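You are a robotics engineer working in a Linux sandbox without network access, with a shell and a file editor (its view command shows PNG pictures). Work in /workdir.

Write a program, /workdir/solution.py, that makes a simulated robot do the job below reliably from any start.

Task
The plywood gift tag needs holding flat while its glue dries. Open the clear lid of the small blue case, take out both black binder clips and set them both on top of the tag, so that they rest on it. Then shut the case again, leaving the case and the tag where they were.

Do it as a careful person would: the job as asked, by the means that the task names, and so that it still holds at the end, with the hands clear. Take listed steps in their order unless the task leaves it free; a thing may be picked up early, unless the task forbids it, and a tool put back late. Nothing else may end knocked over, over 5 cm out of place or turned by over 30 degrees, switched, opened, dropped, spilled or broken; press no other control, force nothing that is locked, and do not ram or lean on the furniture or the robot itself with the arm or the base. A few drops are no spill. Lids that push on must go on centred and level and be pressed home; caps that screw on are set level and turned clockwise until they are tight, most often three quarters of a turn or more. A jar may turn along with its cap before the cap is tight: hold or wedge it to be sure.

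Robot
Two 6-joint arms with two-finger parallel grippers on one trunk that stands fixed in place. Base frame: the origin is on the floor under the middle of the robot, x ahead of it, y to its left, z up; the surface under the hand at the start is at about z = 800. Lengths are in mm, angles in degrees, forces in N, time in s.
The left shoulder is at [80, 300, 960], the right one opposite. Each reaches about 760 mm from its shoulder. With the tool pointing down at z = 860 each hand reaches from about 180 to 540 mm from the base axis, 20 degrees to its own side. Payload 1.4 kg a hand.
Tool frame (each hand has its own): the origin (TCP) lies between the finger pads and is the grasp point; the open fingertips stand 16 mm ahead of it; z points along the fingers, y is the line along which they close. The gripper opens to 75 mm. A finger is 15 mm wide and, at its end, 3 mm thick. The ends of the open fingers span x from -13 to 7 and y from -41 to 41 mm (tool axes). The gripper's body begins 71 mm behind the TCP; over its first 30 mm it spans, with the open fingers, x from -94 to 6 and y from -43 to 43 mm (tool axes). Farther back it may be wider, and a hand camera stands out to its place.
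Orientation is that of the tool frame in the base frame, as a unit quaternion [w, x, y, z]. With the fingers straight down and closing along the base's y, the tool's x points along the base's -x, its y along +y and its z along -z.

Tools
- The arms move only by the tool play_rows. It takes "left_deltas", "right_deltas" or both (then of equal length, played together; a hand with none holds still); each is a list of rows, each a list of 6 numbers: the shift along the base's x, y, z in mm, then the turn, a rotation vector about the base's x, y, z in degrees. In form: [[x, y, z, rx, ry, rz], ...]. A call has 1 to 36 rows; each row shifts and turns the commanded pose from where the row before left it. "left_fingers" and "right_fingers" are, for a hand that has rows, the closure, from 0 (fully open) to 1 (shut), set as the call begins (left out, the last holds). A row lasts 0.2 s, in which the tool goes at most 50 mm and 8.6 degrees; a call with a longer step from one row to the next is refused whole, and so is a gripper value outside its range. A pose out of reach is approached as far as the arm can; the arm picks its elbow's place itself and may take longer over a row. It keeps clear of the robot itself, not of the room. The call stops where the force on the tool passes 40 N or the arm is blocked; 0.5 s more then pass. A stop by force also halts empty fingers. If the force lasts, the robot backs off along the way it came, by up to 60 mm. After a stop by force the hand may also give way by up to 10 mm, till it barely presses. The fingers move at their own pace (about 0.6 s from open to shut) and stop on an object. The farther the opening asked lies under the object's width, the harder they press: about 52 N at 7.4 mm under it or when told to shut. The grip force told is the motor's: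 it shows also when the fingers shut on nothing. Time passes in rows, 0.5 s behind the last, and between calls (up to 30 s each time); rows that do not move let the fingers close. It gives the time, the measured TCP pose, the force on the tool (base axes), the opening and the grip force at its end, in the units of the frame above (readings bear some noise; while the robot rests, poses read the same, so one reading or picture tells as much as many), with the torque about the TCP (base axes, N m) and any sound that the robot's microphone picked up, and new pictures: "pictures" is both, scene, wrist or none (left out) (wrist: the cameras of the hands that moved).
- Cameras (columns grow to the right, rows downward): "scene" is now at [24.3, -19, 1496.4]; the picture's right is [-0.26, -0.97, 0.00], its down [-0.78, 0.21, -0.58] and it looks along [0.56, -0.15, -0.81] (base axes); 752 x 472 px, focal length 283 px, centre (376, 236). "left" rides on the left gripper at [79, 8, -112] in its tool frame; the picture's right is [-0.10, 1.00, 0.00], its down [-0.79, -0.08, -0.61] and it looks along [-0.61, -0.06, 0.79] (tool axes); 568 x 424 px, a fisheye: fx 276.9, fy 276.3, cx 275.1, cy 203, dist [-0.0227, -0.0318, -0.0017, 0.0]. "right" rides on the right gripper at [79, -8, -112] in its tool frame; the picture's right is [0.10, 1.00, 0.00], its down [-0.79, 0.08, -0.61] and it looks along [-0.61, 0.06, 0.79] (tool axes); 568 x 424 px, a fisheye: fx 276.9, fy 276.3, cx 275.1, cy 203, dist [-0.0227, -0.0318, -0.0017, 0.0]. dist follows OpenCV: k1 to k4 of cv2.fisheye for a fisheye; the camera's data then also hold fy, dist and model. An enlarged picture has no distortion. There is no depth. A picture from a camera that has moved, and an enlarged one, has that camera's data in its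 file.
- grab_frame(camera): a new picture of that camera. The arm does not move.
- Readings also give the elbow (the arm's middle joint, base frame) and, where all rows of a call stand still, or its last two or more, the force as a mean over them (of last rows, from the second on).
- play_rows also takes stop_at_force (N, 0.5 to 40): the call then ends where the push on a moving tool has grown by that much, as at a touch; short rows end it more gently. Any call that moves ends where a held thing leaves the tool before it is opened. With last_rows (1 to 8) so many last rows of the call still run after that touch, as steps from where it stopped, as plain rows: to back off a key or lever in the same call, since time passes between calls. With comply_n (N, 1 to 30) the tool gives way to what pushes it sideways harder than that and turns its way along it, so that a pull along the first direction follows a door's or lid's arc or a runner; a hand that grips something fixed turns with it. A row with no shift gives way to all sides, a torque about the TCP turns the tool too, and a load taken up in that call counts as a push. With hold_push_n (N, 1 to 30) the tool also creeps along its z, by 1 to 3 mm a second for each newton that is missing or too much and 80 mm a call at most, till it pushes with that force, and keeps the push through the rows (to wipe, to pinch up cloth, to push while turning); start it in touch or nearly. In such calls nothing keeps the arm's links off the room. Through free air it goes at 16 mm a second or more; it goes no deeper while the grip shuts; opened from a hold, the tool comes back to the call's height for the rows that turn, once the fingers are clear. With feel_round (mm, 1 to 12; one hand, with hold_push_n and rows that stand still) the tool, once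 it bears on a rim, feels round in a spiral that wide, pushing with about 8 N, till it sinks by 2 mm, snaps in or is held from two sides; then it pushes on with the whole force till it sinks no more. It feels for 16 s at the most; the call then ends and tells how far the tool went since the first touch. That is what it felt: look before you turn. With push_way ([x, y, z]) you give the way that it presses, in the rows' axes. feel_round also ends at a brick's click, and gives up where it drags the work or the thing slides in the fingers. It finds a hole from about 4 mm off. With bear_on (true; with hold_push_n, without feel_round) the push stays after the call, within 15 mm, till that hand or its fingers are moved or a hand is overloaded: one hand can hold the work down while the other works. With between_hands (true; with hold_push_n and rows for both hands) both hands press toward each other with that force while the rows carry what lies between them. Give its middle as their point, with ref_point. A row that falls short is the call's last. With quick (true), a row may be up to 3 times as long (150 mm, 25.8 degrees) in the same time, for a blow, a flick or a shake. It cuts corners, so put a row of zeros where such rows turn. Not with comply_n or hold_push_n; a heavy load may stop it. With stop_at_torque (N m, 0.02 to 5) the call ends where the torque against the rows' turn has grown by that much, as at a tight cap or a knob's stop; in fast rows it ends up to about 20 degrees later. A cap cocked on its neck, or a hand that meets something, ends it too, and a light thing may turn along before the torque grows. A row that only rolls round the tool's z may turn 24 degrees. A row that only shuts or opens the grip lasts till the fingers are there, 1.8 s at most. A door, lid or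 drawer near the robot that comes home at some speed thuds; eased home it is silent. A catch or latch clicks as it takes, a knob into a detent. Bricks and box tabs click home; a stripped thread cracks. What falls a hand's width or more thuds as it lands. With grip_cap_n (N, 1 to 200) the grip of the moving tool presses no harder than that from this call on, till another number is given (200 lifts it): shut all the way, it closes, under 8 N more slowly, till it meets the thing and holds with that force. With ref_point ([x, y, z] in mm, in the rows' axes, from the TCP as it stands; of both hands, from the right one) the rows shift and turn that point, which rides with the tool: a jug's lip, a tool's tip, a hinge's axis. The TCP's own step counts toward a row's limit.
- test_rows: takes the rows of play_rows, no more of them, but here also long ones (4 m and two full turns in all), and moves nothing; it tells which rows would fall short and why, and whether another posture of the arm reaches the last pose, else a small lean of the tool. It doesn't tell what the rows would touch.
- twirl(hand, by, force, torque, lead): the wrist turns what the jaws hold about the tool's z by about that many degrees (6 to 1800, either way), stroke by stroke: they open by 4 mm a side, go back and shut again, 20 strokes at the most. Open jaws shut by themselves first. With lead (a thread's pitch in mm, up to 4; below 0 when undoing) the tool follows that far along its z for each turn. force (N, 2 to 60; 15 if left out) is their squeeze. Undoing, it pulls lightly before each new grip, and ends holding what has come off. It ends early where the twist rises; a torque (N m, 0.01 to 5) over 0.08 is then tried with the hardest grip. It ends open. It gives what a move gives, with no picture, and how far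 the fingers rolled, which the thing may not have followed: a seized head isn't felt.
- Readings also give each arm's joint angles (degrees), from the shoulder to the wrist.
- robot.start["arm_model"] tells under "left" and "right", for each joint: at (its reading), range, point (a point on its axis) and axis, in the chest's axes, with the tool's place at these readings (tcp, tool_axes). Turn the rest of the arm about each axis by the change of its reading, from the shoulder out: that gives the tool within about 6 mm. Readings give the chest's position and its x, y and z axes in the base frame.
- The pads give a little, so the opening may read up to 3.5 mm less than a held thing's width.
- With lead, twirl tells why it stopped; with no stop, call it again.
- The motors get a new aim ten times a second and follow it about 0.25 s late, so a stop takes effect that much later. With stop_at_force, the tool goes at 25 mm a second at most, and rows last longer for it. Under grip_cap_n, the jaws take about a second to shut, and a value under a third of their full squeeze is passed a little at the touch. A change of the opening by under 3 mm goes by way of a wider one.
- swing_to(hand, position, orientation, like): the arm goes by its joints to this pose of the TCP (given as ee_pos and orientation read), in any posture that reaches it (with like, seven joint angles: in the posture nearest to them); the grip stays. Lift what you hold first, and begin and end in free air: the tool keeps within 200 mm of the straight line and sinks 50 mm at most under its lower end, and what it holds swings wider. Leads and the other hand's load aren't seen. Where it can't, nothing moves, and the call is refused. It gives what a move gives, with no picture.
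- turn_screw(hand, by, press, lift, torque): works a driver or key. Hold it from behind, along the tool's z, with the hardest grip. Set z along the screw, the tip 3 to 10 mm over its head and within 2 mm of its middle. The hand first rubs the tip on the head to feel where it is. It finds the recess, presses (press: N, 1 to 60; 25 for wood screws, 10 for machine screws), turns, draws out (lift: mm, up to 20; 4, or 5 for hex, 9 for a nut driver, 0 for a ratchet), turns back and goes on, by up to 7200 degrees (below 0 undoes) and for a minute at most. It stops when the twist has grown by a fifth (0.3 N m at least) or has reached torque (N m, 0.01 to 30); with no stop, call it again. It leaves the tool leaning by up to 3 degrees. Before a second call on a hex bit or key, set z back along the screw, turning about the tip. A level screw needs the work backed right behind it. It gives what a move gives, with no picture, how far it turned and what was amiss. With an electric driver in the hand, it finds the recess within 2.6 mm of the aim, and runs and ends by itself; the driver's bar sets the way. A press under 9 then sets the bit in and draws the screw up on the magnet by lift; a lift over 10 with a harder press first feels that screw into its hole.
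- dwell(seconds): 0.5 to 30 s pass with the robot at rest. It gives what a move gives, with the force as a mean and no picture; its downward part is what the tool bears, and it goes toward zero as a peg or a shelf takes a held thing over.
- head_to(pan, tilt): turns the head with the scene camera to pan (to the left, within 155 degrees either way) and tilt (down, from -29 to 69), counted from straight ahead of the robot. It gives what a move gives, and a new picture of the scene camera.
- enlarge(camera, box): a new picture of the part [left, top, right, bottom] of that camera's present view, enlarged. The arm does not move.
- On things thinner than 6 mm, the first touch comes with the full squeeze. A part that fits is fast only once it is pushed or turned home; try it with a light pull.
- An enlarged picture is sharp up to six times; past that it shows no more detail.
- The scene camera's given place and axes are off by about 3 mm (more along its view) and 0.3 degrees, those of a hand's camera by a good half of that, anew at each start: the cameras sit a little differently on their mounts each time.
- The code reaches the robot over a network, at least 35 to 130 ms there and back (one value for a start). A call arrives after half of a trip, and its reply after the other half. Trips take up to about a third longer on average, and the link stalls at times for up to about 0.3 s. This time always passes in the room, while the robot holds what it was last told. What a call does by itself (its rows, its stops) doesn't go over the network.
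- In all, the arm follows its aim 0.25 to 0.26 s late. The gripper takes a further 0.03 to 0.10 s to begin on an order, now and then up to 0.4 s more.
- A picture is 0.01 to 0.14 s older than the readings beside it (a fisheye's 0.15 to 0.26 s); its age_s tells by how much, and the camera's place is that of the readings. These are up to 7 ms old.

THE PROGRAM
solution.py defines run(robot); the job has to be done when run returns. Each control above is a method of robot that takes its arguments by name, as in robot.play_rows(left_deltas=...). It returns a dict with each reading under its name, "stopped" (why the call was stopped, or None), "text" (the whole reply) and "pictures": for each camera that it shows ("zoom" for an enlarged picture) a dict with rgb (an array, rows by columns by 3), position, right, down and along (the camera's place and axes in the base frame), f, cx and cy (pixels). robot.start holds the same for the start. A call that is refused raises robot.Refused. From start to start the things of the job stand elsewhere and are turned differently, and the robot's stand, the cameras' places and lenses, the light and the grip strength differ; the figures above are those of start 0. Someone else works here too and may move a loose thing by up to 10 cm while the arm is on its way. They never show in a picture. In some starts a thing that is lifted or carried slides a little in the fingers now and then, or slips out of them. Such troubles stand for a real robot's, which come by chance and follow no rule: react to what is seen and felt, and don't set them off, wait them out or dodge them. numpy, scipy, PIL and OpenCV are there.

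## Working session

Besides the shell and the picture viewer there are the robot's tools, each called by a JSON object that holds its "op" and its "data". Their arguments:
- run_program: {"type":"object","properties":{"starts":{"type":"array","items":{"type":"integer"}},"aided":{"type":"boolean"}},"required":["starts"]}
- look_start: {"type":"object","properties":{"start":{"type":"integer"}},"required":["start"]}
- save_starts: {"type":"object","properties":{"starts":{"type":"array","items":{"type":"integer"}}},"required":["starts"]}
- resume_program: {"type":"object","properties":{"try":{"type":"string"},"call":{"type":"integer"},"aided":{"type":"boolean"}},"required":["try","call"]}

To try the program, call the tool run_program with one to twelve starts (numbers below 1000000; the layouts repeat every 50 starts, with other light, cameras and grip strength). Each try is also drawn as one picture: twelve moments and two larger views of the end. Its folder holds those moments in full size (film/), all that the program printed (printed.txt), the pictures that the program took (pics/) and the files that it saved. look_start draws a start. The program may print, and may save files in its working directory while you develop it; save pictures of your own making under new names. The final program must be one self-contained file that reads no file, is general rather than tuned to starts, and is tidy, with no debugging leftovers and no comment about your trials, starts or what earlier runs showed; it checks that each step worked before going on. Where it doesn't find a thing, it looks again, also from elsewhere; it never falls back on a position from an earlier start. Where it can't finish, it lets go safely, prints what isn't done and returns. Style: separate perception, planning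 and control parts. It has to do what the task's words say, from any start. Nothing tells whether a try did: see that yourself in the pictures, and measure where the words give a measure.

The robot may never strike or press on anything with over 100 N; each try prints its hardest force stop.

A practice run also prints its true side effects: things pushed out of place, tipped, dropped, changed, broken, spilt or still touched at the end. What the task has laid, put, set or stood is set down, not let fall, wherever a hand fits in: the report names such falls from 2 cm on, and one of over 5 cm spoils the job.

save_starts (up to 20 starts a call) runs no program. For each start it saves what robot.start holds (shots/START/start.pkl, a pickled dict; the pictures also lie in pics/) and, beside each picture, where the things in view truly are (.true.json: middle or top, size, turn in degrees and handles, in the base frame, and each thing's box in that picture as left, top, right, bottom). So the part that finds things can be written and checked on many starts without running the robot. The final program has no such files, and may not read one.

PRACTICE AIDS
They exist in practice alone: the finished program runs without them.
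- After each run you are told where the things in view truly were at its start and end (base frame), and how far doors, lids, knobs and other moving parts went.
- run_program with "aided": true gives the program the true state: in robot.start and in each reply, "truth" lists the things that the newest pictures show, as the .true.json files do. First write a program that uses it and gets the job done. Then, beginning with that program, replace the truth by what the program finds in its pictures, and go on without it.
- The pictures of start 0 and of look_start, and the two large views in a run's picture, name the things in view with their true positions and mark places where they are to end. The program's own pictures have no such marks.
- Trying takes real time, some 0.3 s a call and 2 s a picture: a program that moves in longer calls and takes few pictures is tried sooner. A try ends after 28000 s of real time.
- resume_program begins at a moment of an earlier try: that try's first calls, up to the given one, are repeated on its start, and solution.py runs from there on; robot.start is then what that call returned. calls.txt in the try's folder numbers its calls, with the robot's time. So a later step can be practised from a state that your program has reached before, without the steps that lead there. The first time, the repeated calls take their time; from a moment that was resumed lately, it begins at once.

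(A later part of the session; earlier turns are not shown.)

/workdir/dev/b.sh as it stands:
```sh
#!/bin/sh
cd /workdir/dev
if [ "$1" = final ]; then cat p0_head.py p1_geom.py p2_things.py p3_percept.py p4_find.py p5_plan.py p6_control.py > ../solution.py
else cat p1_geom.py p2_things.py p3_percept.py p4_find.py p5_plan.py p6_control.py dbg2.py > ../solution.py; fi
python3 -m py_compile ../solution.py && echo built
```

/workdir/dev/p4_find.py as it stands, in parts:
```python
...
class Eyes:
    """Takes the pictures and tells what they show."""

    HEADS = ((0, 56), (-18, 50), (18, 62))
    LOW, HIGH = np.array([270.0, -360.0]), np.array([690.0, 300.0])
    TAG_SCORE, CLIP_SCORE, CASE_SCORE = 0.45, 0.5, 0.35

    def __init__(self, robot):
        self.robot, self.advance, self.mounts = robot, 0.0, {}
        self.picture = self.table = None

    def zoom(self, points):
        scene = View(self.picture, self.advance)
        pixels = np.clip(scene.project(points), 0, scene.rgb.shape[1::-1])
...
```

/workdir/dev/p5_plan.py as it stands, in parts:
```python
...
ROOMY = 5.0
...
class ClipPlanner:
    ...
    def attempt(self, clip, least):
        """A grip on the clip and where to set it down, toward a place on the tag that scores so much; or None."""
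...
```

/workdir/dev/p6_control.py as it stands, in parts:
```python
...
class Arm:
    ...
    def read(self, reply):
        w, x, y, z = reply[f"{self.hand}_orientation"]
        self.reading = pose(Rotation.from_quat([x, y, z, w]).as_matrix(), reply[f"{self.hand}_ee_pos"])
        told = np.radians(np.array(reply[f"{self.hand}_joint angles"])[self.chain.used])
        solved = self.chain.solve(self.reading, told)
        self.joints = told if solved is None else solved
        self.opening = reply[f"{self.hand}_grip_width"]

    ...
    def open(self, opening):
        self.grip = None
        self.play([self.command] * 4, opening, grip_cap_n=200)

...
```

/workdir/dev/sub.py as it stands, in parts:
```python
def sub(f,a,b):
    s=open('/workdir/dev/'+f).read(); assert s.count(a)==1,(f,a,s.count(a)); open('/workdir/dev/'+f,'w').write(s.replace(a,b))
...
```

```bash
cd /workdir/dev; cat p5_plan.py
```

```text
# ---------------------------------------------------------------- planning: keeping clear
# A block is a frame, half its size in x and y, and the height of its top; it reaches all the way down.

STEP, HOVER = 14.0, 32.0
PICK_OPENING, RELEASE_OPENING, LID_OPENING = 41.0, 38.0, 48.0
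TABLE_BLOCK = (np.eye(4), (2000, 2000), TABLE + TAG_Z)


def clip_blocks(clip):
    return [(clip @ flat(-16.3, 0, 0, 0), (10.7, 16), clip[2, 3] + 17),
            (clip @ flat(-3.5, 0, 0, 0), (2.5, 10), clip[2, 3] + 8),
            (clip @ flat(12, 0, 0, 0), (13, 6.8), clip[2, 3] + 8)]


def blocks_of(scene):
    case, wall, rim = scene.case, CASE_WALL / 2, TABLE + CASE_Z
    blocks = [(case @ flat(s * (CASE_X - wall), 0, 0, 0), (wall, CASE_Y), rim) for s in (1, -1)]
    blocks += [(case @ flat(0, s * (CASE_Y - wall), 0, 0), (CASE_X, wall), rim) for s in (1, -1)]
    slope = np.radians(scene.lid)
    for radius in np.arange(5, TAB_END, 10):
        x, y, z = lid_point(case, scene.lid, radius)
        half = (5 * abs(np.cos(slope)) + 1, CASE_Y if radius < LID_LENGTH else TAB_WIDTH / 2)
        blocks.append((flat(x, y, yaw_of(case)), half, z + 5 * np.sin(slope) + 1))
    return blocks + [block for clip in scene.clips for block in clip_blocks(clip)]


def clearance(points, blocks):
    """The least distance of a set of points, or of each of several sets, from the blocks."""
    least = np.full(points.shape[:-2], 1e3)
    for frame, half, top in blocks:
        gaps = np.concatenate([np.abs(apply(inverse(frame), points)[..., :2]) - half, points[..., 2:] - top], -1)
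        distances = np.linalg.norm(np.maximum(gaps, 0), axis=-1) + np.minimum(gaps.max(-1), 0)
        least = np.minimum(least, distances.min(-1))
    return least


def raised(T, height):
    return shifted(T, [0, 0, height])


def reaches(model, poses, room=5):
    joints = None
    for T in poses:
        joints = model.joints_for(T, joints, room)
        if joints is None:
            return False
    return True


def route(model, stops, body, blocks, margin, ceiling=1100.0):
    """Poses through the stops, as the joints would go, lifted just enough to keep the body clear; or None."""
    start, goal = stops[0], stops[-1]
    joints = [model.joints_for(T, room=-3) for T in stops]
    if any(q is None for q in joints):
        return None
    poses = [start]
    for A, B, first, last in zip(stops, stops[1:], joints, joints[1:]):
        length = max(np.linalg.norm(B[:3, 3] - A[:3, 3]), 160 * np.linalg.norm(turn_between(A, B)))
        poses += [model.pose_at(q) for q in np.linspace(first, last, int(length / STEP) + 2)[1:]]
    heights, floors = np.arange(min(start[2, 3], goal[2, 3]), max(ceiling, start[2, 3], goal[2, 3]) + 1), []
    for T in poses:
        points = apply(T, body) - [0, 0, T[2, 3]]
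        if clearance(points + [0, 0, heights[-1]], blocks) < margin:
            return None
        floors.append(heights[bisect_left(heights, margin, key=lambda z: clearance(points + [0, 0, z], blocks))])
    apart = np.maximum(np.abs(np.subtract.outer(*[np.arange(len(poses))] * 2)) - 3, 0)
    levels = np.maximum((floors - 0.5 * STEP * apart).max(1), np.linspace(start[2, 3], goal[2, 3], len(poses)))
    poses = [raised(T, z - T[2, 3]) for T, z in zip(poses, levels)]
    path = straight(start, poses[0], 7) + poses[1:] + straight(poses[-1], goal, 7)
    return path if reaches(model, path, 2) else None


def passage(model, start, goal, opening, blocks):
    """A way for an empty hand over the things, drawn back toward the robot at either end if need be; or None."""
    for margin in (12, 7, 3):
        for first, last in ((0, 0), (0, 45), (45, 0), (45, 45), (90, 90)):
            detour = [shifted(end, [-back, 0, 0]) for end, back in ((start, first), (goal, last)) if back]
            path = route(model, [start, *detour, goal], hand_points(opening), blocks + [TABLE_BLOCK], margin)
            if path:
                return path
    return None


def straight(start, goal, pace):
    """Poses on the straight way to the goal, at most pace mm apart, easing off at the end."""
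    length = max(np.linalg.norm(goal[:3, 3] - start[:3, 3]), 220 * np.linalg.norm(turn_between(start, goal)))
    left, step, path = 0.0, min(pace, 1.5), []
    while not path or left < length:
        path.append(blend(start, goal, 1 - left / max(length, 1e-6)))
        left, step = left + step, min(pace, 2.2 * step)
    return path[::-1]


# ---------------------------------------------------------------- planning: the lid
# The case is light and slides at a touch. So the lid is lifted on one finger, slid under its tab. To shut it, the
# open fingers draw it forward as far as it stays up by itself; from there it is let down by its tab, held lightly.

LID_SHUT, LID_RESTS, LID_PINCHED, LID_OPEN = 5.0, 72.0, 79.0, 105.0


@dataclass
class Stroke:
    """A swing of the lid to an angle: the way, in the case's frame, of one point of the left hand."""

    lid: float
    way: list
    point: tuple
    pitches: tuple
    entry: tuple = (0, 0, HOVER)
    roll: float = 0.0
    pinch: bool = False

    def path(self, case, hand, pitch):
        """The hand's poses, from where it hovers before the way to the way's end."""
        side = 1 if hand == "left" else -1
        return [tool_pose(position, yaw_of(case), pitch, np.multiply(self.point, (1, side, 1)), side * self.roll)
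                for position in apply(case, [np.add(self.way[0], self.entry), *self.way])]


def sweep(first, last, easing):
    """Angles from the first to the last, ever closer together toward the end."""
    left, angles = 0.0, []
    while left < abs(last - first):
        angles.append(last - np.sign(last - first) * left)
        left += min(3, 0.4 + easing * left)
    return [first, *angles[::-1]]


def arc(angles, radii):
    """Points of the lid at these angles, in the case's frame."""
    return [lid_point(np.eye(4), angle, radius) for angle, radius in np.broadcast(angles, radii)]


def opening_stroke(lid):
    """The tab's edge rides on the finger without sliding, till the lid is steeper than the finger and meets its tip."""
    angles = np.array(sweep(0 if lid < LID_SHUT else lid - 15, LID_OPEN, 0.6))
    way = [edge + (6, 0, -3.5) for edge in arc(angles[angles < 30], TAB_END)]
    way += arc(angles[angles >= 30], np.interp(angles[angles >= 30], (45, 85), (TAB_END - 7, LID_LENGTH - 11)))
    way = [way[0] - (0, 0, depth) for depth in (8, 5.5, 3) if lid < LID_SHUT] + way
    return Stroke(LID_OPEN, way, (0, -LID_OPENING / 2, TIP[2]), (60, 55, 65, 70), (-28, 0, 16), roll=90)


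def closing_stroke(lid):
    if lid < LID_PINCHED:
        return Stroke(0, arc(sweep(lid, -0.5, 0.08), TAB_END - 2), (-2, 0, 14), (30, 35, 40, 45, 50), pinch=True)
    return Stroke(LID_RESTS, arc(sweep(lid + 12, LID_RESTS, 0.6), LID_LENGTH), (6, 0, 2), tuple(range(20, 60, 5)))


def lookout(case):
    """Where a hand's camera sees the case well, clear of the lid at any angle."""
    return tool_pose(apply(case, [-62, 0, 70]), yaw_of(case), 30, TIP)


def plan_stroke(models, case, stroke):
    """The hand, and the pitch, for a stroke."""
    for room in (7, 3):
        for hand, model in models.items():
            for pitch in stroke.pitches:
                path = stroke.path(case, hand, pitch)
                if reaches(model, [lookout(case), raised(path[0], 15), *path, raised(path[-1], HOVER + 5)], room):
                    return hand, pitch
    raise Trouble("no hand reaches the lid")


# ---------------------------------------------------------------- planning: the clips

# Points of a clip, and how far outside the tag's outline each may lie while the clip rests on the tag.
FOOTING = np.array([[0, 0, 0], [-17, 0, 0], [-26.5, 0, 0], [-26.5, 16, 0], [-26.5, -16, 0], [24, 0, 0]])
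LEEWAY = np.array([-6, -4, 4, 9, 9, 13])
# Where the second clip can lie from the first, with room for the fingers between.
NEIGHBOURS = [(x, side * y, 0) for x, y in ((0, 46), (-10, 46), (-20, 46), (-36, 29), (-42, 28)) for side in (1, -1)]
ROOMY = 5.0


@dataclass
class Grip:
    """A hold across a clip's width: the hand's pitch, its heading from the handles', and how far the clip has slid."""

    hand: str
    pitch: float
    heading: float
    sag: float = 0.0

    def tool(self, clip):
        tip = apply(clip, [-17.5, 0, 2.5 + 6 * np.sin(np.radians(self.pitch)) + self.sag])
        return tool_pose(tip, yaw_of(clip) + self.heading, self.pitch, TIP)

    def held(self):
        """The clip's pose in the tool frame."""
        return inverse(self.tool(np.eye(4)))

    def body(self):
        """Points of the hand and of the clip in it, with room for the clip to slide."""
        return np.vstack([hand_points(CLIP_WIDTH), apply(self.held(), CLIP_UNDERSIDE - [0, 0, 7])])


GRIPS = [Grip(hand, pitch, heading)
         for heading in (0, 180) for pitch in (20, 25, 15, 30, 10, 35, 5, 0, 40) for hand in ("left", "right")]


def slack(tag, footings):
    """By how many mm a clip could be off and still rest on the tag, from its footing points."""
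    return (LEEWAY - off_tag(apply(inverse(tag), footings))).min(-1)


def rests_on(tag, clip):
    return slack(tag, apply(clip, FOOTING)) > 0


def merit(tag, footings):
    """The slack of places on the tag, as far as it is of use, and less for those far from the tag's middle."""
    off_middle = np.linalg.norm(footings[..., 0, :2] - tag[:2, 3], axis=-1)
    return np.minimum(slack(tag, footings), ROOMY + 2) - 0.2 * np.maximum(off_middle - 22, 0)


def slots(scene, tabletop):
    """Places on the tag for the next clip, best first: a score, and its pose with that of a clip still to follow."""
    tag, found = scene.tag, []
    taken = [block for clip in scene.clips if rests_on(tag, clip) for block in clip_blocks(clip)]
    spots = apply(tag, lattice(np.arange(-37.5, 38, 1.5), np.arange(-19.5, 20, 1.5), [TAG_Z]))
    body = np.vstack([apply(Grip("", 20, way).tool(np.eye(4)), hand_points(RELEASE_OPENING)) for way in (0, 180)]
                     + [CLIP_UNDERSIDE])
    body = body[body[:, 2] < 20]
    for yaw in yaw_of(tag) + np.arange(0, 360, 10):
        turned = flat(0, 0, yaw, 0)
        scores = merit(tag, spots[:, None] + apply(turned, FOOTING))
        near, scores = spots[scores > 0], scores[scores > 0]
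        if taken:
            options = [(clearance(near[:, None] + apply(turned, body), taken), [(0, 0, 0)])]
        else:
            options = [(merit(tag, near[:, None] + apply(turned, FOOTING + step)), [(0, 0, 0), step])
                       for step in NEIGHBOURS]
        for others, steps in options:
            values = np.minimum(scores, others)
            best = (values + 0.01 * slack(tag, near[:, None] + apply(turned, FOOTING))).argmax()
            if values[best] > 1:
                found.append((values[best], [shifted(turned, near[best] + apply(turned, step)) for step in steps]))
    found = [(score if all(tabletop.free(apply(place, FOOTING)) for place in places) else min(score, 1.5), places)
             for score, places in found]
    return sorted(found, key=lambda entry: -entry[0])


class ClipPlanner:
    """Finds how to bring one clip to the tag: at once, or by way of a place on the table for a better grip."""

    def __init__(self, models, scene, tabletop):
        """The scene holds the other clip only."""
        self.models, self.scene, self.tabletop, self.blocks = models, scene, tabletop, blocks_of(scene)
        self.slots, self.spare = slots(scene, tabletop), 7

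    def room(self, grip, clip, opening=PICK_OPENING):
        """The hand's clearance when it holds a clip lying there; far below zero where it does not reach."""
        tool = grip.tool(clip)
        if not reaches(self.models[grip.hand], [tool, raised(tool, HOVER + 10)], self.spare):
            return -1e3
        return clearance(apply(tool, hand_points(opening)), self.blocks)

    def carry(self, grip, start, place, height=48):
        """A way for a held clip to above a place, no higher than height, round the lid if need be; or None."""
        goal, back = raised(grip.tool(place), 24), -self.scene.case[:3, 0]
        ceiling = grip.tool(flat(0, 0, 0))[2, 3] + height
        lifted = raised(start, ceiling - 5 - start[2, 3])
        for detour in ([], [shifted(lifted, 30 * back)], [shifted(lifted, 50 * back), shifted(goal, 40 * back)]):
            path = route(self.models[grip.hand], [start, *detour, goal], grip.body(), self.blocks + [TABLE_BLOCK], 8,
                         ceiling)
            if path:
                return path
        return None

    def slot_for(self, grip, least, start=None):
        """The best place on the tag for this grip, if one scores at least so much."""
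        for score, places in self.slots:
            if score < least:
                break
            if (all(self.room(grip, place, RELEASE_OPENING) > min(score, 3) - 1 for place in places)
                    and (start is None or self.carry(grip, start, places[0]))):
                return places[0]
        return None

    def relay(self, clip, picks, placers):
        """A grip and a bare place on the table from which one of the placers can take the clip on."""
        spots = [spot for spot in self.tabletop.bare if clearance(spot[None], self.blocks) > 45
                 and off_tag(apply(inverse(self.scene.tag), spot)) > 45 and np.linalg.norm(spot - clip[:3, 3]) > 30]
        spots.sort(key=lambda spot: sum(np.linalg.norm(spot - thing[:3, 3]) ** 2 for thing in (clip, self.scene.tag)))
        for spot in spots[:60]:
            for yaw in (0, -20, 20, -45, 45, -70, 70):
                place = flat(*spot[:2], yaw)
                if any(self.room(grip, place) > 10 for grip in placers):
                    for grip in picks[:4]:
                        if self.room(grip, place) > 10 and self.carry(grip, grip.tool(clip), place):
                            return grip, place
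        return None

    def attempt(self, clip, least):
        """A grip on the clip and where to set it down, toward a place on the tag that scores so much; or None."""
        rooms = [self.room(grip, clip) for grip in GRIPS]
        picks = [grip for grip, room in zip(GRIPS, rooms) if room > max(min(max(rooms), 4.5) - 1, -3)]
        for grip in picks:
            slot = self.slot_for(grip, least, grip.tool(clip))
            if slot is not None:
                return grip, slot
        if not picks or least > ROOMY:
            return None
        placers = list(islice((grip for grip in GRIPS if self.slot_for(grip, least) is not None), 4))
        return self.relay(clip, picks, placers) if placers else None

    def plan(self, clip):
        """The grip on the clip, and where to set it down; with less to spare if there is no easy way."""
        for self.spare, least in ((7, ROOMY + 1), (7, ROOMY - 1.5), (4, ROOMY - 1.5), (7, 1), (3, 1)):
            way = self.attempt(clip, least)
            if way:
                return way
        raise Trouble("no hand can bring a clip from where it lies to the tag")
```

```bash
cd /workdir/dev; cat p6_control.py; cat sub.py; cat sm.py; cat lidtest.py
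```

```text
# ---------------------------------------------------------------- control: one arm


class Arm:
    """Moves a hand to true poses, allowing for the friction in its joints."""

    LAG = np.radians([0.16, 0.7, 0.42, 0.25, 0.24, 0.22])
    LEVER = np.array([500, 500, 400, 240, 200, 60.0])

    def __init__(self, robot, hand):
        self.robot, self.hand = robot, hand
        self.chain = Chain(robot.start, hand)
        self.model = TrueChain(self.chain)
        self.read(robot.start)
        self.command, self.way, self.droop = self.joints, np.zeros(6), np.zeros(6)
        self.grip = None

    def read(self, reply):
        w, x, y, z = reply[f"{self.hand}_orientation"]
        self.reading = pose(Rotation.from_quat([x, y, z, w]).as_matrix(), reply[f"{self.hand}_ee_pos"])
        told = np.radians(np.array(reply[f"{self.hand}_joint angles"])[self.chain.used])
        solved = self.chain.solve(self.reading, told)
        self.joints = told if solved is None else solved
        self.opening = reply[f"{self.hand}_grip_width"]

    def pose(self):
        return self.model.pose_at(self.joints)

    def miss(self, goal):
        return goal[:3, 3] - self.pose()[:3, 3]

    def play(self, commands, opening=None, **options):
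        """Plays one row for each set of joint angles."""
        steps = [self.command]
        for joints in commands:
            A, B = self.chain.forward(steps[-1]), self.chain.forward(joints)
            size = max(np.linalg.norm(B[:3, 3] - A[:3, 3]) / 40, np.linalg.norm(turn_between(A, B)) / 0.13,
                       np.abs(joints - steps[-1])[:3].max() / 0.06)
            steps += list(np.linspace(steps[-1], joints, int(size) + 2)[1:])
        poses = [self.chain.forward(joints) for joints in steps]
        rows = [np.r_[B[:3, 3] - A[:3, 3], np.degrees(turn_between(A, B))].tolist() for A, B in zip(poses, poses[1:])]
        if opening is not None:
            options[f"{self.hand}_fingers"] = float(np.clip(1 - opening / FULL_OPENING, 0, 1))
        for first in range(0, len(rows), 36):
            try:
                reply = self.robot.play_rows(**{f"{self.hand}_deltas": rows[first:first + 36]}, **options)
            except self.robot.Refused as refusal:
                raise Trouble(f"a move was refused ({refusal})") from refusal
            self.read(reply)
            if reply["stopped"]:
                self.read(self.robot.dwell(seconds=1.5))
                self.command, self.way, self.droop = self.joints, np.zeros(6), np.zeros(6)
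                raise Trouble(f"the {self.hand} hand was stopped ({reply['stopped']})")
        self.command = commands[-1]

    def follow(self, path, **options):
        """Goes through true poses, one a row, with each joint's command ahead by what its friction holds back."""
        joints = mark = self.joints
        way, commands = self.way, []
        for goal in path:
            joints = self.model.joints_for(goal, joints, -3)
            if joints is None:
                raise Trouble(f"the {self.hand} hand cannot reach {goal[:3, 3].round()}")
            moved = np.abs(joints - mark) * self.LEVER > 0.25
            way, mark = np.where(moved, np.sign(joints - mark), way), np.where(moved, joints, mark)
            commands.append(joints + self.droop + self.LAG * way)
        self.way = way
        self.play(commands, **options)
        miss = np.clip(self.miss(path[-1]), -2, 2)
        self.droop = 0.9 * self.droop + 0.25 * np.linalg.pinv(self.chain.levers(self.joints), 0.1) @ miss

    def move(self, goal, pace, **options):
        self.follow(straight(self.pose(), goal, pace), **options)

    def settle(self, goal, play=0.0):
        """Closes what is left of the way, but for so much play in height, with joints that need not reverse."""
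        for _ in range(6):
            miss = self.miss(goal)
            miss[2] -= np.clip(miss[2], -play, play)
            if np.linalg.norm(miss) < 1.4:
                break
            way = np.where(self.way == 0, 1, self.way)
            J = self.chain.levers(self.joints) * way
            costs = np.diag([60.0] * 6 + [140.0] * 6)
            onward, back = nnls(np.vstack([np.hstack([J, -J]), costs]), np.r_[miss, np.zeros(12)])[0].reshape(2, 6)
            reverse = back * self.LEVER > 0.7
            command = self.command + way * (0.8 * onward - reverse * (0.8 * back + 1.5 * self.LAG))
            command = self.joints + self.droop + np.clip(command - self.joints - self.droop, -0.035, 0.035)
            self.way = np.where(reverse, -way, way)
            self.play([self.command + share * (command - self.command) for share in (0.5, 0.85, 1)])

    def lower(self, goal, play=0.0):
        """Comes down to a pose that should be free."""
        self.move(goal, 5, stop_at_force=25)
        self.settle(goal, play)
        if np.linalg.norm(self.miss(goal)) > play + 5:
            raise Trouble(f"the {self.hand} hand met something on its way down")

    def open(self, opening):
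        self.grip = None
        self.play([self.command] * 4, opening, grip_cap_n=200)

    def clasp(self, width, force):
        """Shuts the fingers on a thing of that width."""
        self.play([self.command] * 8, 0, grip_cap_n=force)
        self.check_hold(width)

    def holds(self, width):
        return width - 4 < self.opening < width + 2.5

    def check_hold(self, width):
        if not self.holds(width):
            raise Trouble(f"the {self.hand} hand does not hold what it should")


# ---------------------------------------------------------------- control: the job


class Job:
    """Looks, does the next thing that the scene calls for, and looks again, till all is done."""

    PARKS = ((360, 380, 900), (290, 400, 900), (330, 450, 920))
    STEPS, MISHAPS = 30, 10

    def __init__(self, robot):
        self.robot, self.eyes = robot, Eyes(robot)
        self.arms = {hand: Arm(robot, hand) for hand in ("left", "right")}
        self.models = {hand: arm.model for hand, arm in self.arms.items()}
        self.scene, self.outlook, self.haunts = None, 0, []

    def prepare(self):
        first = {hand: arm.joints for hand, arm in self.arms.items()}
        for hand, arm in self.arms.items():
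            self.eyes.calibrate(hand, arm.reading, arm.opening)
            self.park(arm)
        self.eyes.survey(self.outlook)
        for hand, model in self.models.items():
            _, tool = self.eyes.locate(hand, model.pose_at(first[hand]), self.robot.start["pictures"][hand])
            if tool is not None:
                model.learn(first[hand], tool)

    def travel(self, arm, goal, opening=None):
        """Takes an empty hand over the things to a pose."""
        blocks = blocks_of(self.scene) if self.scene else []
        path = passage(arm.model, arm.pose(), goal, max(arm.opening, opening or 0), blocks)
        if path is None:
            raise Trouble(f"the {arm.hand} hand finds no way to {goal[:3, 3].round()}")
        arm.follow(path, opening=opening)

    def parking(self, arm):
        x, y, z = self.PARKS[self.outlook % len(self.PARKS)]
        return tool_pose((x, y if arm.hand == "left" else -y, z), 0, 0)

    def park(self, arm):
        if np.linalg.norm(arm.miss(self.parking(arm))) > 25:
            self.travel(arm, self.parking(arm))

    def let_go(self, arm, opening):
        """Opens the fingers and lifts them clear."""
        arm.open(opening)
        arm.move(raised(arm.pose(), HOVER), 7)

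    def look(self):
        """Brings the scene up to date, with the hands out of the way; from elsewhere if something is missing."""
        last = self.scene
        emptied = last and sum(not in_case(last.case, clip[:3, 3]) for clip in last.clips) == 2
        for attempt in range(len(self.PARKS)):
            if attempt:
                self.outlook += 1
            for arm in self.arms.values():
                self.park(arm)
            if attempt:
                self.eyes.survey(self.outlook)
            scene = self.eyes.look(last, self.haunts)
            if scene and (len(scene.clips) == 2 or (scene.lid < LID_OPEN - 10 and not emptied)):
                self.scene, self.haunts = scene, []
                return
        raise Lost("the case, the tag or a clip is not to be seen")

    def sight(self, arm):
        """Sets the hand's pose right by its camera, and gives that camera's view."""
        view, tool = self.eyes.locate(arm.hand, arm.pose())
        if tool is not None:
            arm.model.learn(arm.joints, tool)
        return view

    def confirm(self, arm, name, frame, guess, least):
        """A thing's pose by the hand's camera, if it is still where it was."""
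        view = self.sight(arm)
        solids = self.eyes.hand_solids(arm.hand, view, arm.opening)
        if frame is CLIP_EDGES:
            solids += near_walls(view, self.scene.case)
        found, score = Edges(view, guess[:3, 3], solids).fit(frame, guess, 6)
        if score < least:
            raise Trouble(f"the {name} is not where it was")
        return found

    def swing_lid(self, stroke):
        hand, pitch = plan_stroke(self.models, self.scene.case, stroke)
        arm = self.arms[hand]
        self.travel(arm, lookout(self.scene.case), LID_OPENING)
        case = self.scene.case = self.confirm(arm, "case", CASE_EDGES, self.scene.case, Eyes.CASE_SCORE)
        hover, first, *path = stroke.path(case, hand, pitch)
        self.travel(arm, hover)
        self.sight(arm)
        arm.lower(first)
        if stroke.pinch:
            arm.clasp(TAB_WIDTH, 3)
        arm.follow(path)
        self.scene.lid = stroke.lid
        self.let_go(arm, LID_OPENING)

    def move_clip(self, clip):
        scene = self.scene
        rest = replace(scene, clips=[other for other in scene.clips if other is not clip])
        planner = ClipPlanner(self.models, rest, Tabletop(self.eyes.overview()))
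        grip, place = planner.plan(clip)
        arm = self.arms[grip.hand]
        self.travel(arm, raised(grip.tool(clip), HOVER + 10), PICK_OPENING)
        clip = self.confirm(arm, "clip", CLIP_EDGES, clip, Eyes.CLIP_SCORE - 0.2)
        arm.lower(grip.tool(clip))
        arm.clasp(CLIP_WIDTH, 40)
        arm.grip, self.haunts = grip, [place]
        lifted = raised(grip.tool(clip), CASE_Z + 13 if in_case(scene.case, clip[:3, 3]) else 24)
        arm.move(lifted, 7)
        grip, place = self.deliver(arm, self.watch(arm, grip), planner, place)
        arm.lower(raised(grip.tool(place), 2), 0.7)
        scene.clips = rest.clips + [place]
        self.let_go(arm, RELEASE_OPENING)

    def watch(self, arm, grip):
        """The grip as it is now, for a clip may slide in the fingers."""
        arm.check_hold(CLIP_WIDTH)
        sag = self.eyes.sag(arm.hand, arm.reading, arm.opening, replace(grip, sag=0).held())
        return grip if sag is None else replace(grip, sag=sag)

    def deliver(self, arm, grip, planner, place):
        """Carries the held clip to above its place; gives the grip, and the place by the hand's camera."""
        for _ in range(3):
            path = planner.carry(grip, arm.pose(), place) or planner.carry(grip, arm.pose(), place, 120)
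            if path is None:
                raise Trouble("no way leads to the clip's place")
            arm.follow(path)
            grip = self.watch(arm, grip)
            view, tag = self.sight(arm), planner.scene.tag
            if not rests_on(tag, place):
                break
            edges = Edges(view, tag[:3, 3], self.eyes.hand_solids(arm.hand, view, arm.opening, grip.held()), 5)
            found, score = edges.fit(TAG_EDGES, tag, 6)
            if score > Eyes.TAG_SCORE - 0.1:
                return grip, found @ inverse(tag) @ place
            guess, _ = spot_tag(view, tag[:2, 3] - 120, tag[:2, 3] + 120)
            found, score = (None, 0) if guess is None else fit_tag(edges, guess)
            if score < Eyes.TAG_SCORE:
                break
            self.scene.tag = found
            planner = ClipPlanner(self.models, replace(planner.scene, tag=found), planner.tabletop)
            slot = planner.slot_for(grip, 2, arm.pose())
            if slot is None:
                break
            place = slot
        return grip, place

    def withdraw(self):
        """After a mishap: sets down what a hand still holds, and lifts the hands clear."""
        for arm in self.arms.values():
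            with suppress(Trouble):
                if arm.grip and arm.holds(CLIP_WIDTH):
                    clip = (arm.pose() @ arm.grip.held())[:3, 3]
                    height = clip[2] - ground(self.scene.case, self.scene.tag, clip)
                    arm.move(raised(arm.pose(), -height), 3, stop_at_force=8)
            with suppress(Trouble):
                if arm.opening < RELEASE_OPENING - 2 or arm.pose()[2, 3] < TABLE + CASE_Z + HOVER:
                    self.let_go(arm, max(arm.opening, PICK_OPENING))

    def next_step(self):
        """Does the next thing; tells whether there was any."""
        scene = self.scene
        loose = [clip for clip in scene.clips if not rests_on(scene.tag, clip)]
        outside = [clip for clip in loose if not in_case(scene.case, clip[:3, 3])]
        if len(scene.clips) == 2 and not loose:
            if scene.lid < LID_SHUT:
                return False
            self.swing_lid(closing_stroke(scene.lid))
        elif outside:
            self.move_clip(outside[0])
        elif scene.lid < LID_OPEN - 10:
            self.swing_lid(opening_stroke(scene.lid))
        else:
            self.move_clip(min(loose, key=lambda clip: np.linalg.norm(clip[:3, 3] - scene.tag[:3, 3])))
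        return True

    def do(self):
        self.prepare()
        mishaps = 0
        for _ in range(self.STEPS):
            try:
                self.look()
                if not self.next_step():
                    return
            except Trouble as trouble:
                mishaps += 1
                if mishaps > self.MISHAPS:
                    raise
                print("Looking again, as", trouble)
                self.withdraw()
        raise Trouble("the steps do not bring the job to its end")

    def left_undone(self):
        scene = self.scene
        placed = sum(rests_on(scene.tag, clip) for clip in scene.clips) if scene else 0
        lid = "open" if scene and scene.lid > LID_SHUT else "shut"
        return f"{2 - placed} of the two clips not on the tag, the case {lid}"


def run(robot):
    job = Job(robot)
    try:
        job.do()
        print("Done: both clips rest on the tag and the case is shut.")
    except (Trouble, Lost) as reason:
        job.withdraw()
        print(f"Not done, as {reason}. Last seen: {job.left_undone()}.")
def sub(f,a,b):
    s=open('/workdir/dev/'+f).read(); assert s.count(a)==1,(f,a,s.count(a)); open('/workdir/dev/'+f,'w').write(s.replace(a,b))
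def between(f,a,b,new):
    s=open('/workdir/dev/'+f).read(); assert s.count(a)==1,(f,a,s.count(a)); i=s.index(a); j=s.index(b,i+len(a)) if b else len(s)
    open('/workdir/dev/'+f,'w').write(s[:i]+new+s[j:])
# compact summary of runs
import sys,re,glob,numpy as np
for d in sorted(sum([glob.glob('/workdir/runs/%s*'%a) for a in sys.argv[1:]],[])):
    T=open(d+'/say.txt').read().split('\n'); out=[]
    def f(p): return [float(m.group(1)) for l in T for m in [re.search(p,l)] if m]
    for l in T:
        if m:=re.search(r"stroke \('(.)\w+', (\d+)\) (\d+) -> (\d+)",l): out.append('%s%s:%s>%s'%m.groups())
        elif m:=re.search(r"plan (\S+)s Grip\(hand='(.)\w+', pitch=(\d+), heading=(\d+).*room (\S+) to .*? (\S+?) ?\] slack (\S+)",l): t,h,p,hd,ro,y,s=m.groups(); out.append('[%s%s/%s r%s y%s %s]'%(h.upper(),p,hd,ro,y.split('.')[0],'s'+s if float(s)>-20 else 'relay'))
        elif 'PRINT' in l or 'STOP' in l or 'sound' in l or 'heard' in l or 'Error' in l: out.append('<'+l.strip().replace('PRINT ','')[:110]+'>')
        elif 'survey' in l and 'survey 0' not in l: out.append('SURVEY')
        elif m:=re.search(r'sag (\S+) score (\S+)',l):
            if float(m.group(1))>2.5 or float(m.group(2))<.35: out.append('sag%s(%s)'%m.groups())
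    cl=[sorted(map(float,re.findall(r"', (0\.\d+)\)",T[i-1])))[::-1]+[0,0,0] for i,l in enumerate(T) if 'examine' in l and 'find_clips' in T[i-1]]
    def mn(x): return '%.2f'%min(x) if len(x) else '-'
    print(d.split('/')[-1],' '.join(out))
    print('    min: loc',mn(f(r'locate n=(\d+)')),'case',mn(f(r'hand fit case.* (\S+)$')),'clip',mn(f(r'hand fit clip.* (\S+)$')),'tag',mn(f(r'hand fit tag.* (\S+)$')),'| scene tag',mn(f(r'fit_tag.* (\S+)$')),'clip2',mn([c[1] for c in cl]),'clip3max %.2f'%max([c[2] for c in cl]+[0]),'| settle max %.1f'%max([np.linalg.norm(np.array(m.group(1).split(),float)) for l in T for m in [re.search(r'settled miss \[(.*)\]',l)] if m]+[0]))

# ---- lid-only test
def tr_(tag):
    r=SPY[0].grab_frame(camera='scene')
    for t in r['truth']:
        if t['name']=='clip case': say('   TRUTH',tag,t.get('centre'),t.get('yaw'),{k:v for k,v in t.items() if k not in('name','centre','yaw','box','size')})
_clasp=Arm.clasp
def clasp(self,w,f):
    tr_('before'); _clasp(self,w,f); tr_('pinched'); SPY[0].enlarge(camera=self.hand,box=[205,110,345,240])
Arm.clasp=clasp
_lg=Job.let_go
def lg(self,arm,o):
    if arm.opening<34: tr_('down'); SPY[0].enlarge(camera=arm.hand,box=[205,110,345,240]); self.sight(arm); say('   true tool in case',(inverse(self.scene.case)@arm.pose())[:3,3])
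    _lg(self,arm,o); tr_('free')
Job.let_go=lg
def do(self):
    self.prepare(); self.look(); self.swing_lid(opening_stroke(0))
    for _ in range(3):
        self.look()
        if self.scene.lid<5: break
        self.swing_lid(closing_stroke(self.scene.lid))
Job.do=do
```

```bash
cd /workdir/dev; python3 - <<'E'
exec(open('sub.py').read())
sub('p5_plan.py',"""        for self.spare, least in ((7, ROOMY + 1), (7, ROOMY - 1.5), (4, ROOMY - 1.5), (7, 1), (3, 1)):
            way = self.attempt(clip, least)
""","""        for spare, least in ((7, ROOMY + 1), (7, ROOMY - 1.5), (4, ROOMY - 1.5), (7, 1), (3, 1)):
            self.spare = spare
            way = self.attempt(clip, least)
""")
sub('p4_find.py',"TAG_SCORE, CLIP_SCORE, CASE_SCORE = 0.45, 0.5, 0.35","TAG_SCORE, CLIP_SCORE, CASE_SCORE = 0.45, 0.52, 0.35")
E
grep -n "wrap(" p*.py; ./b.sh
```

```text
p1_geom.py:62:def wrap(degrees):
built
```

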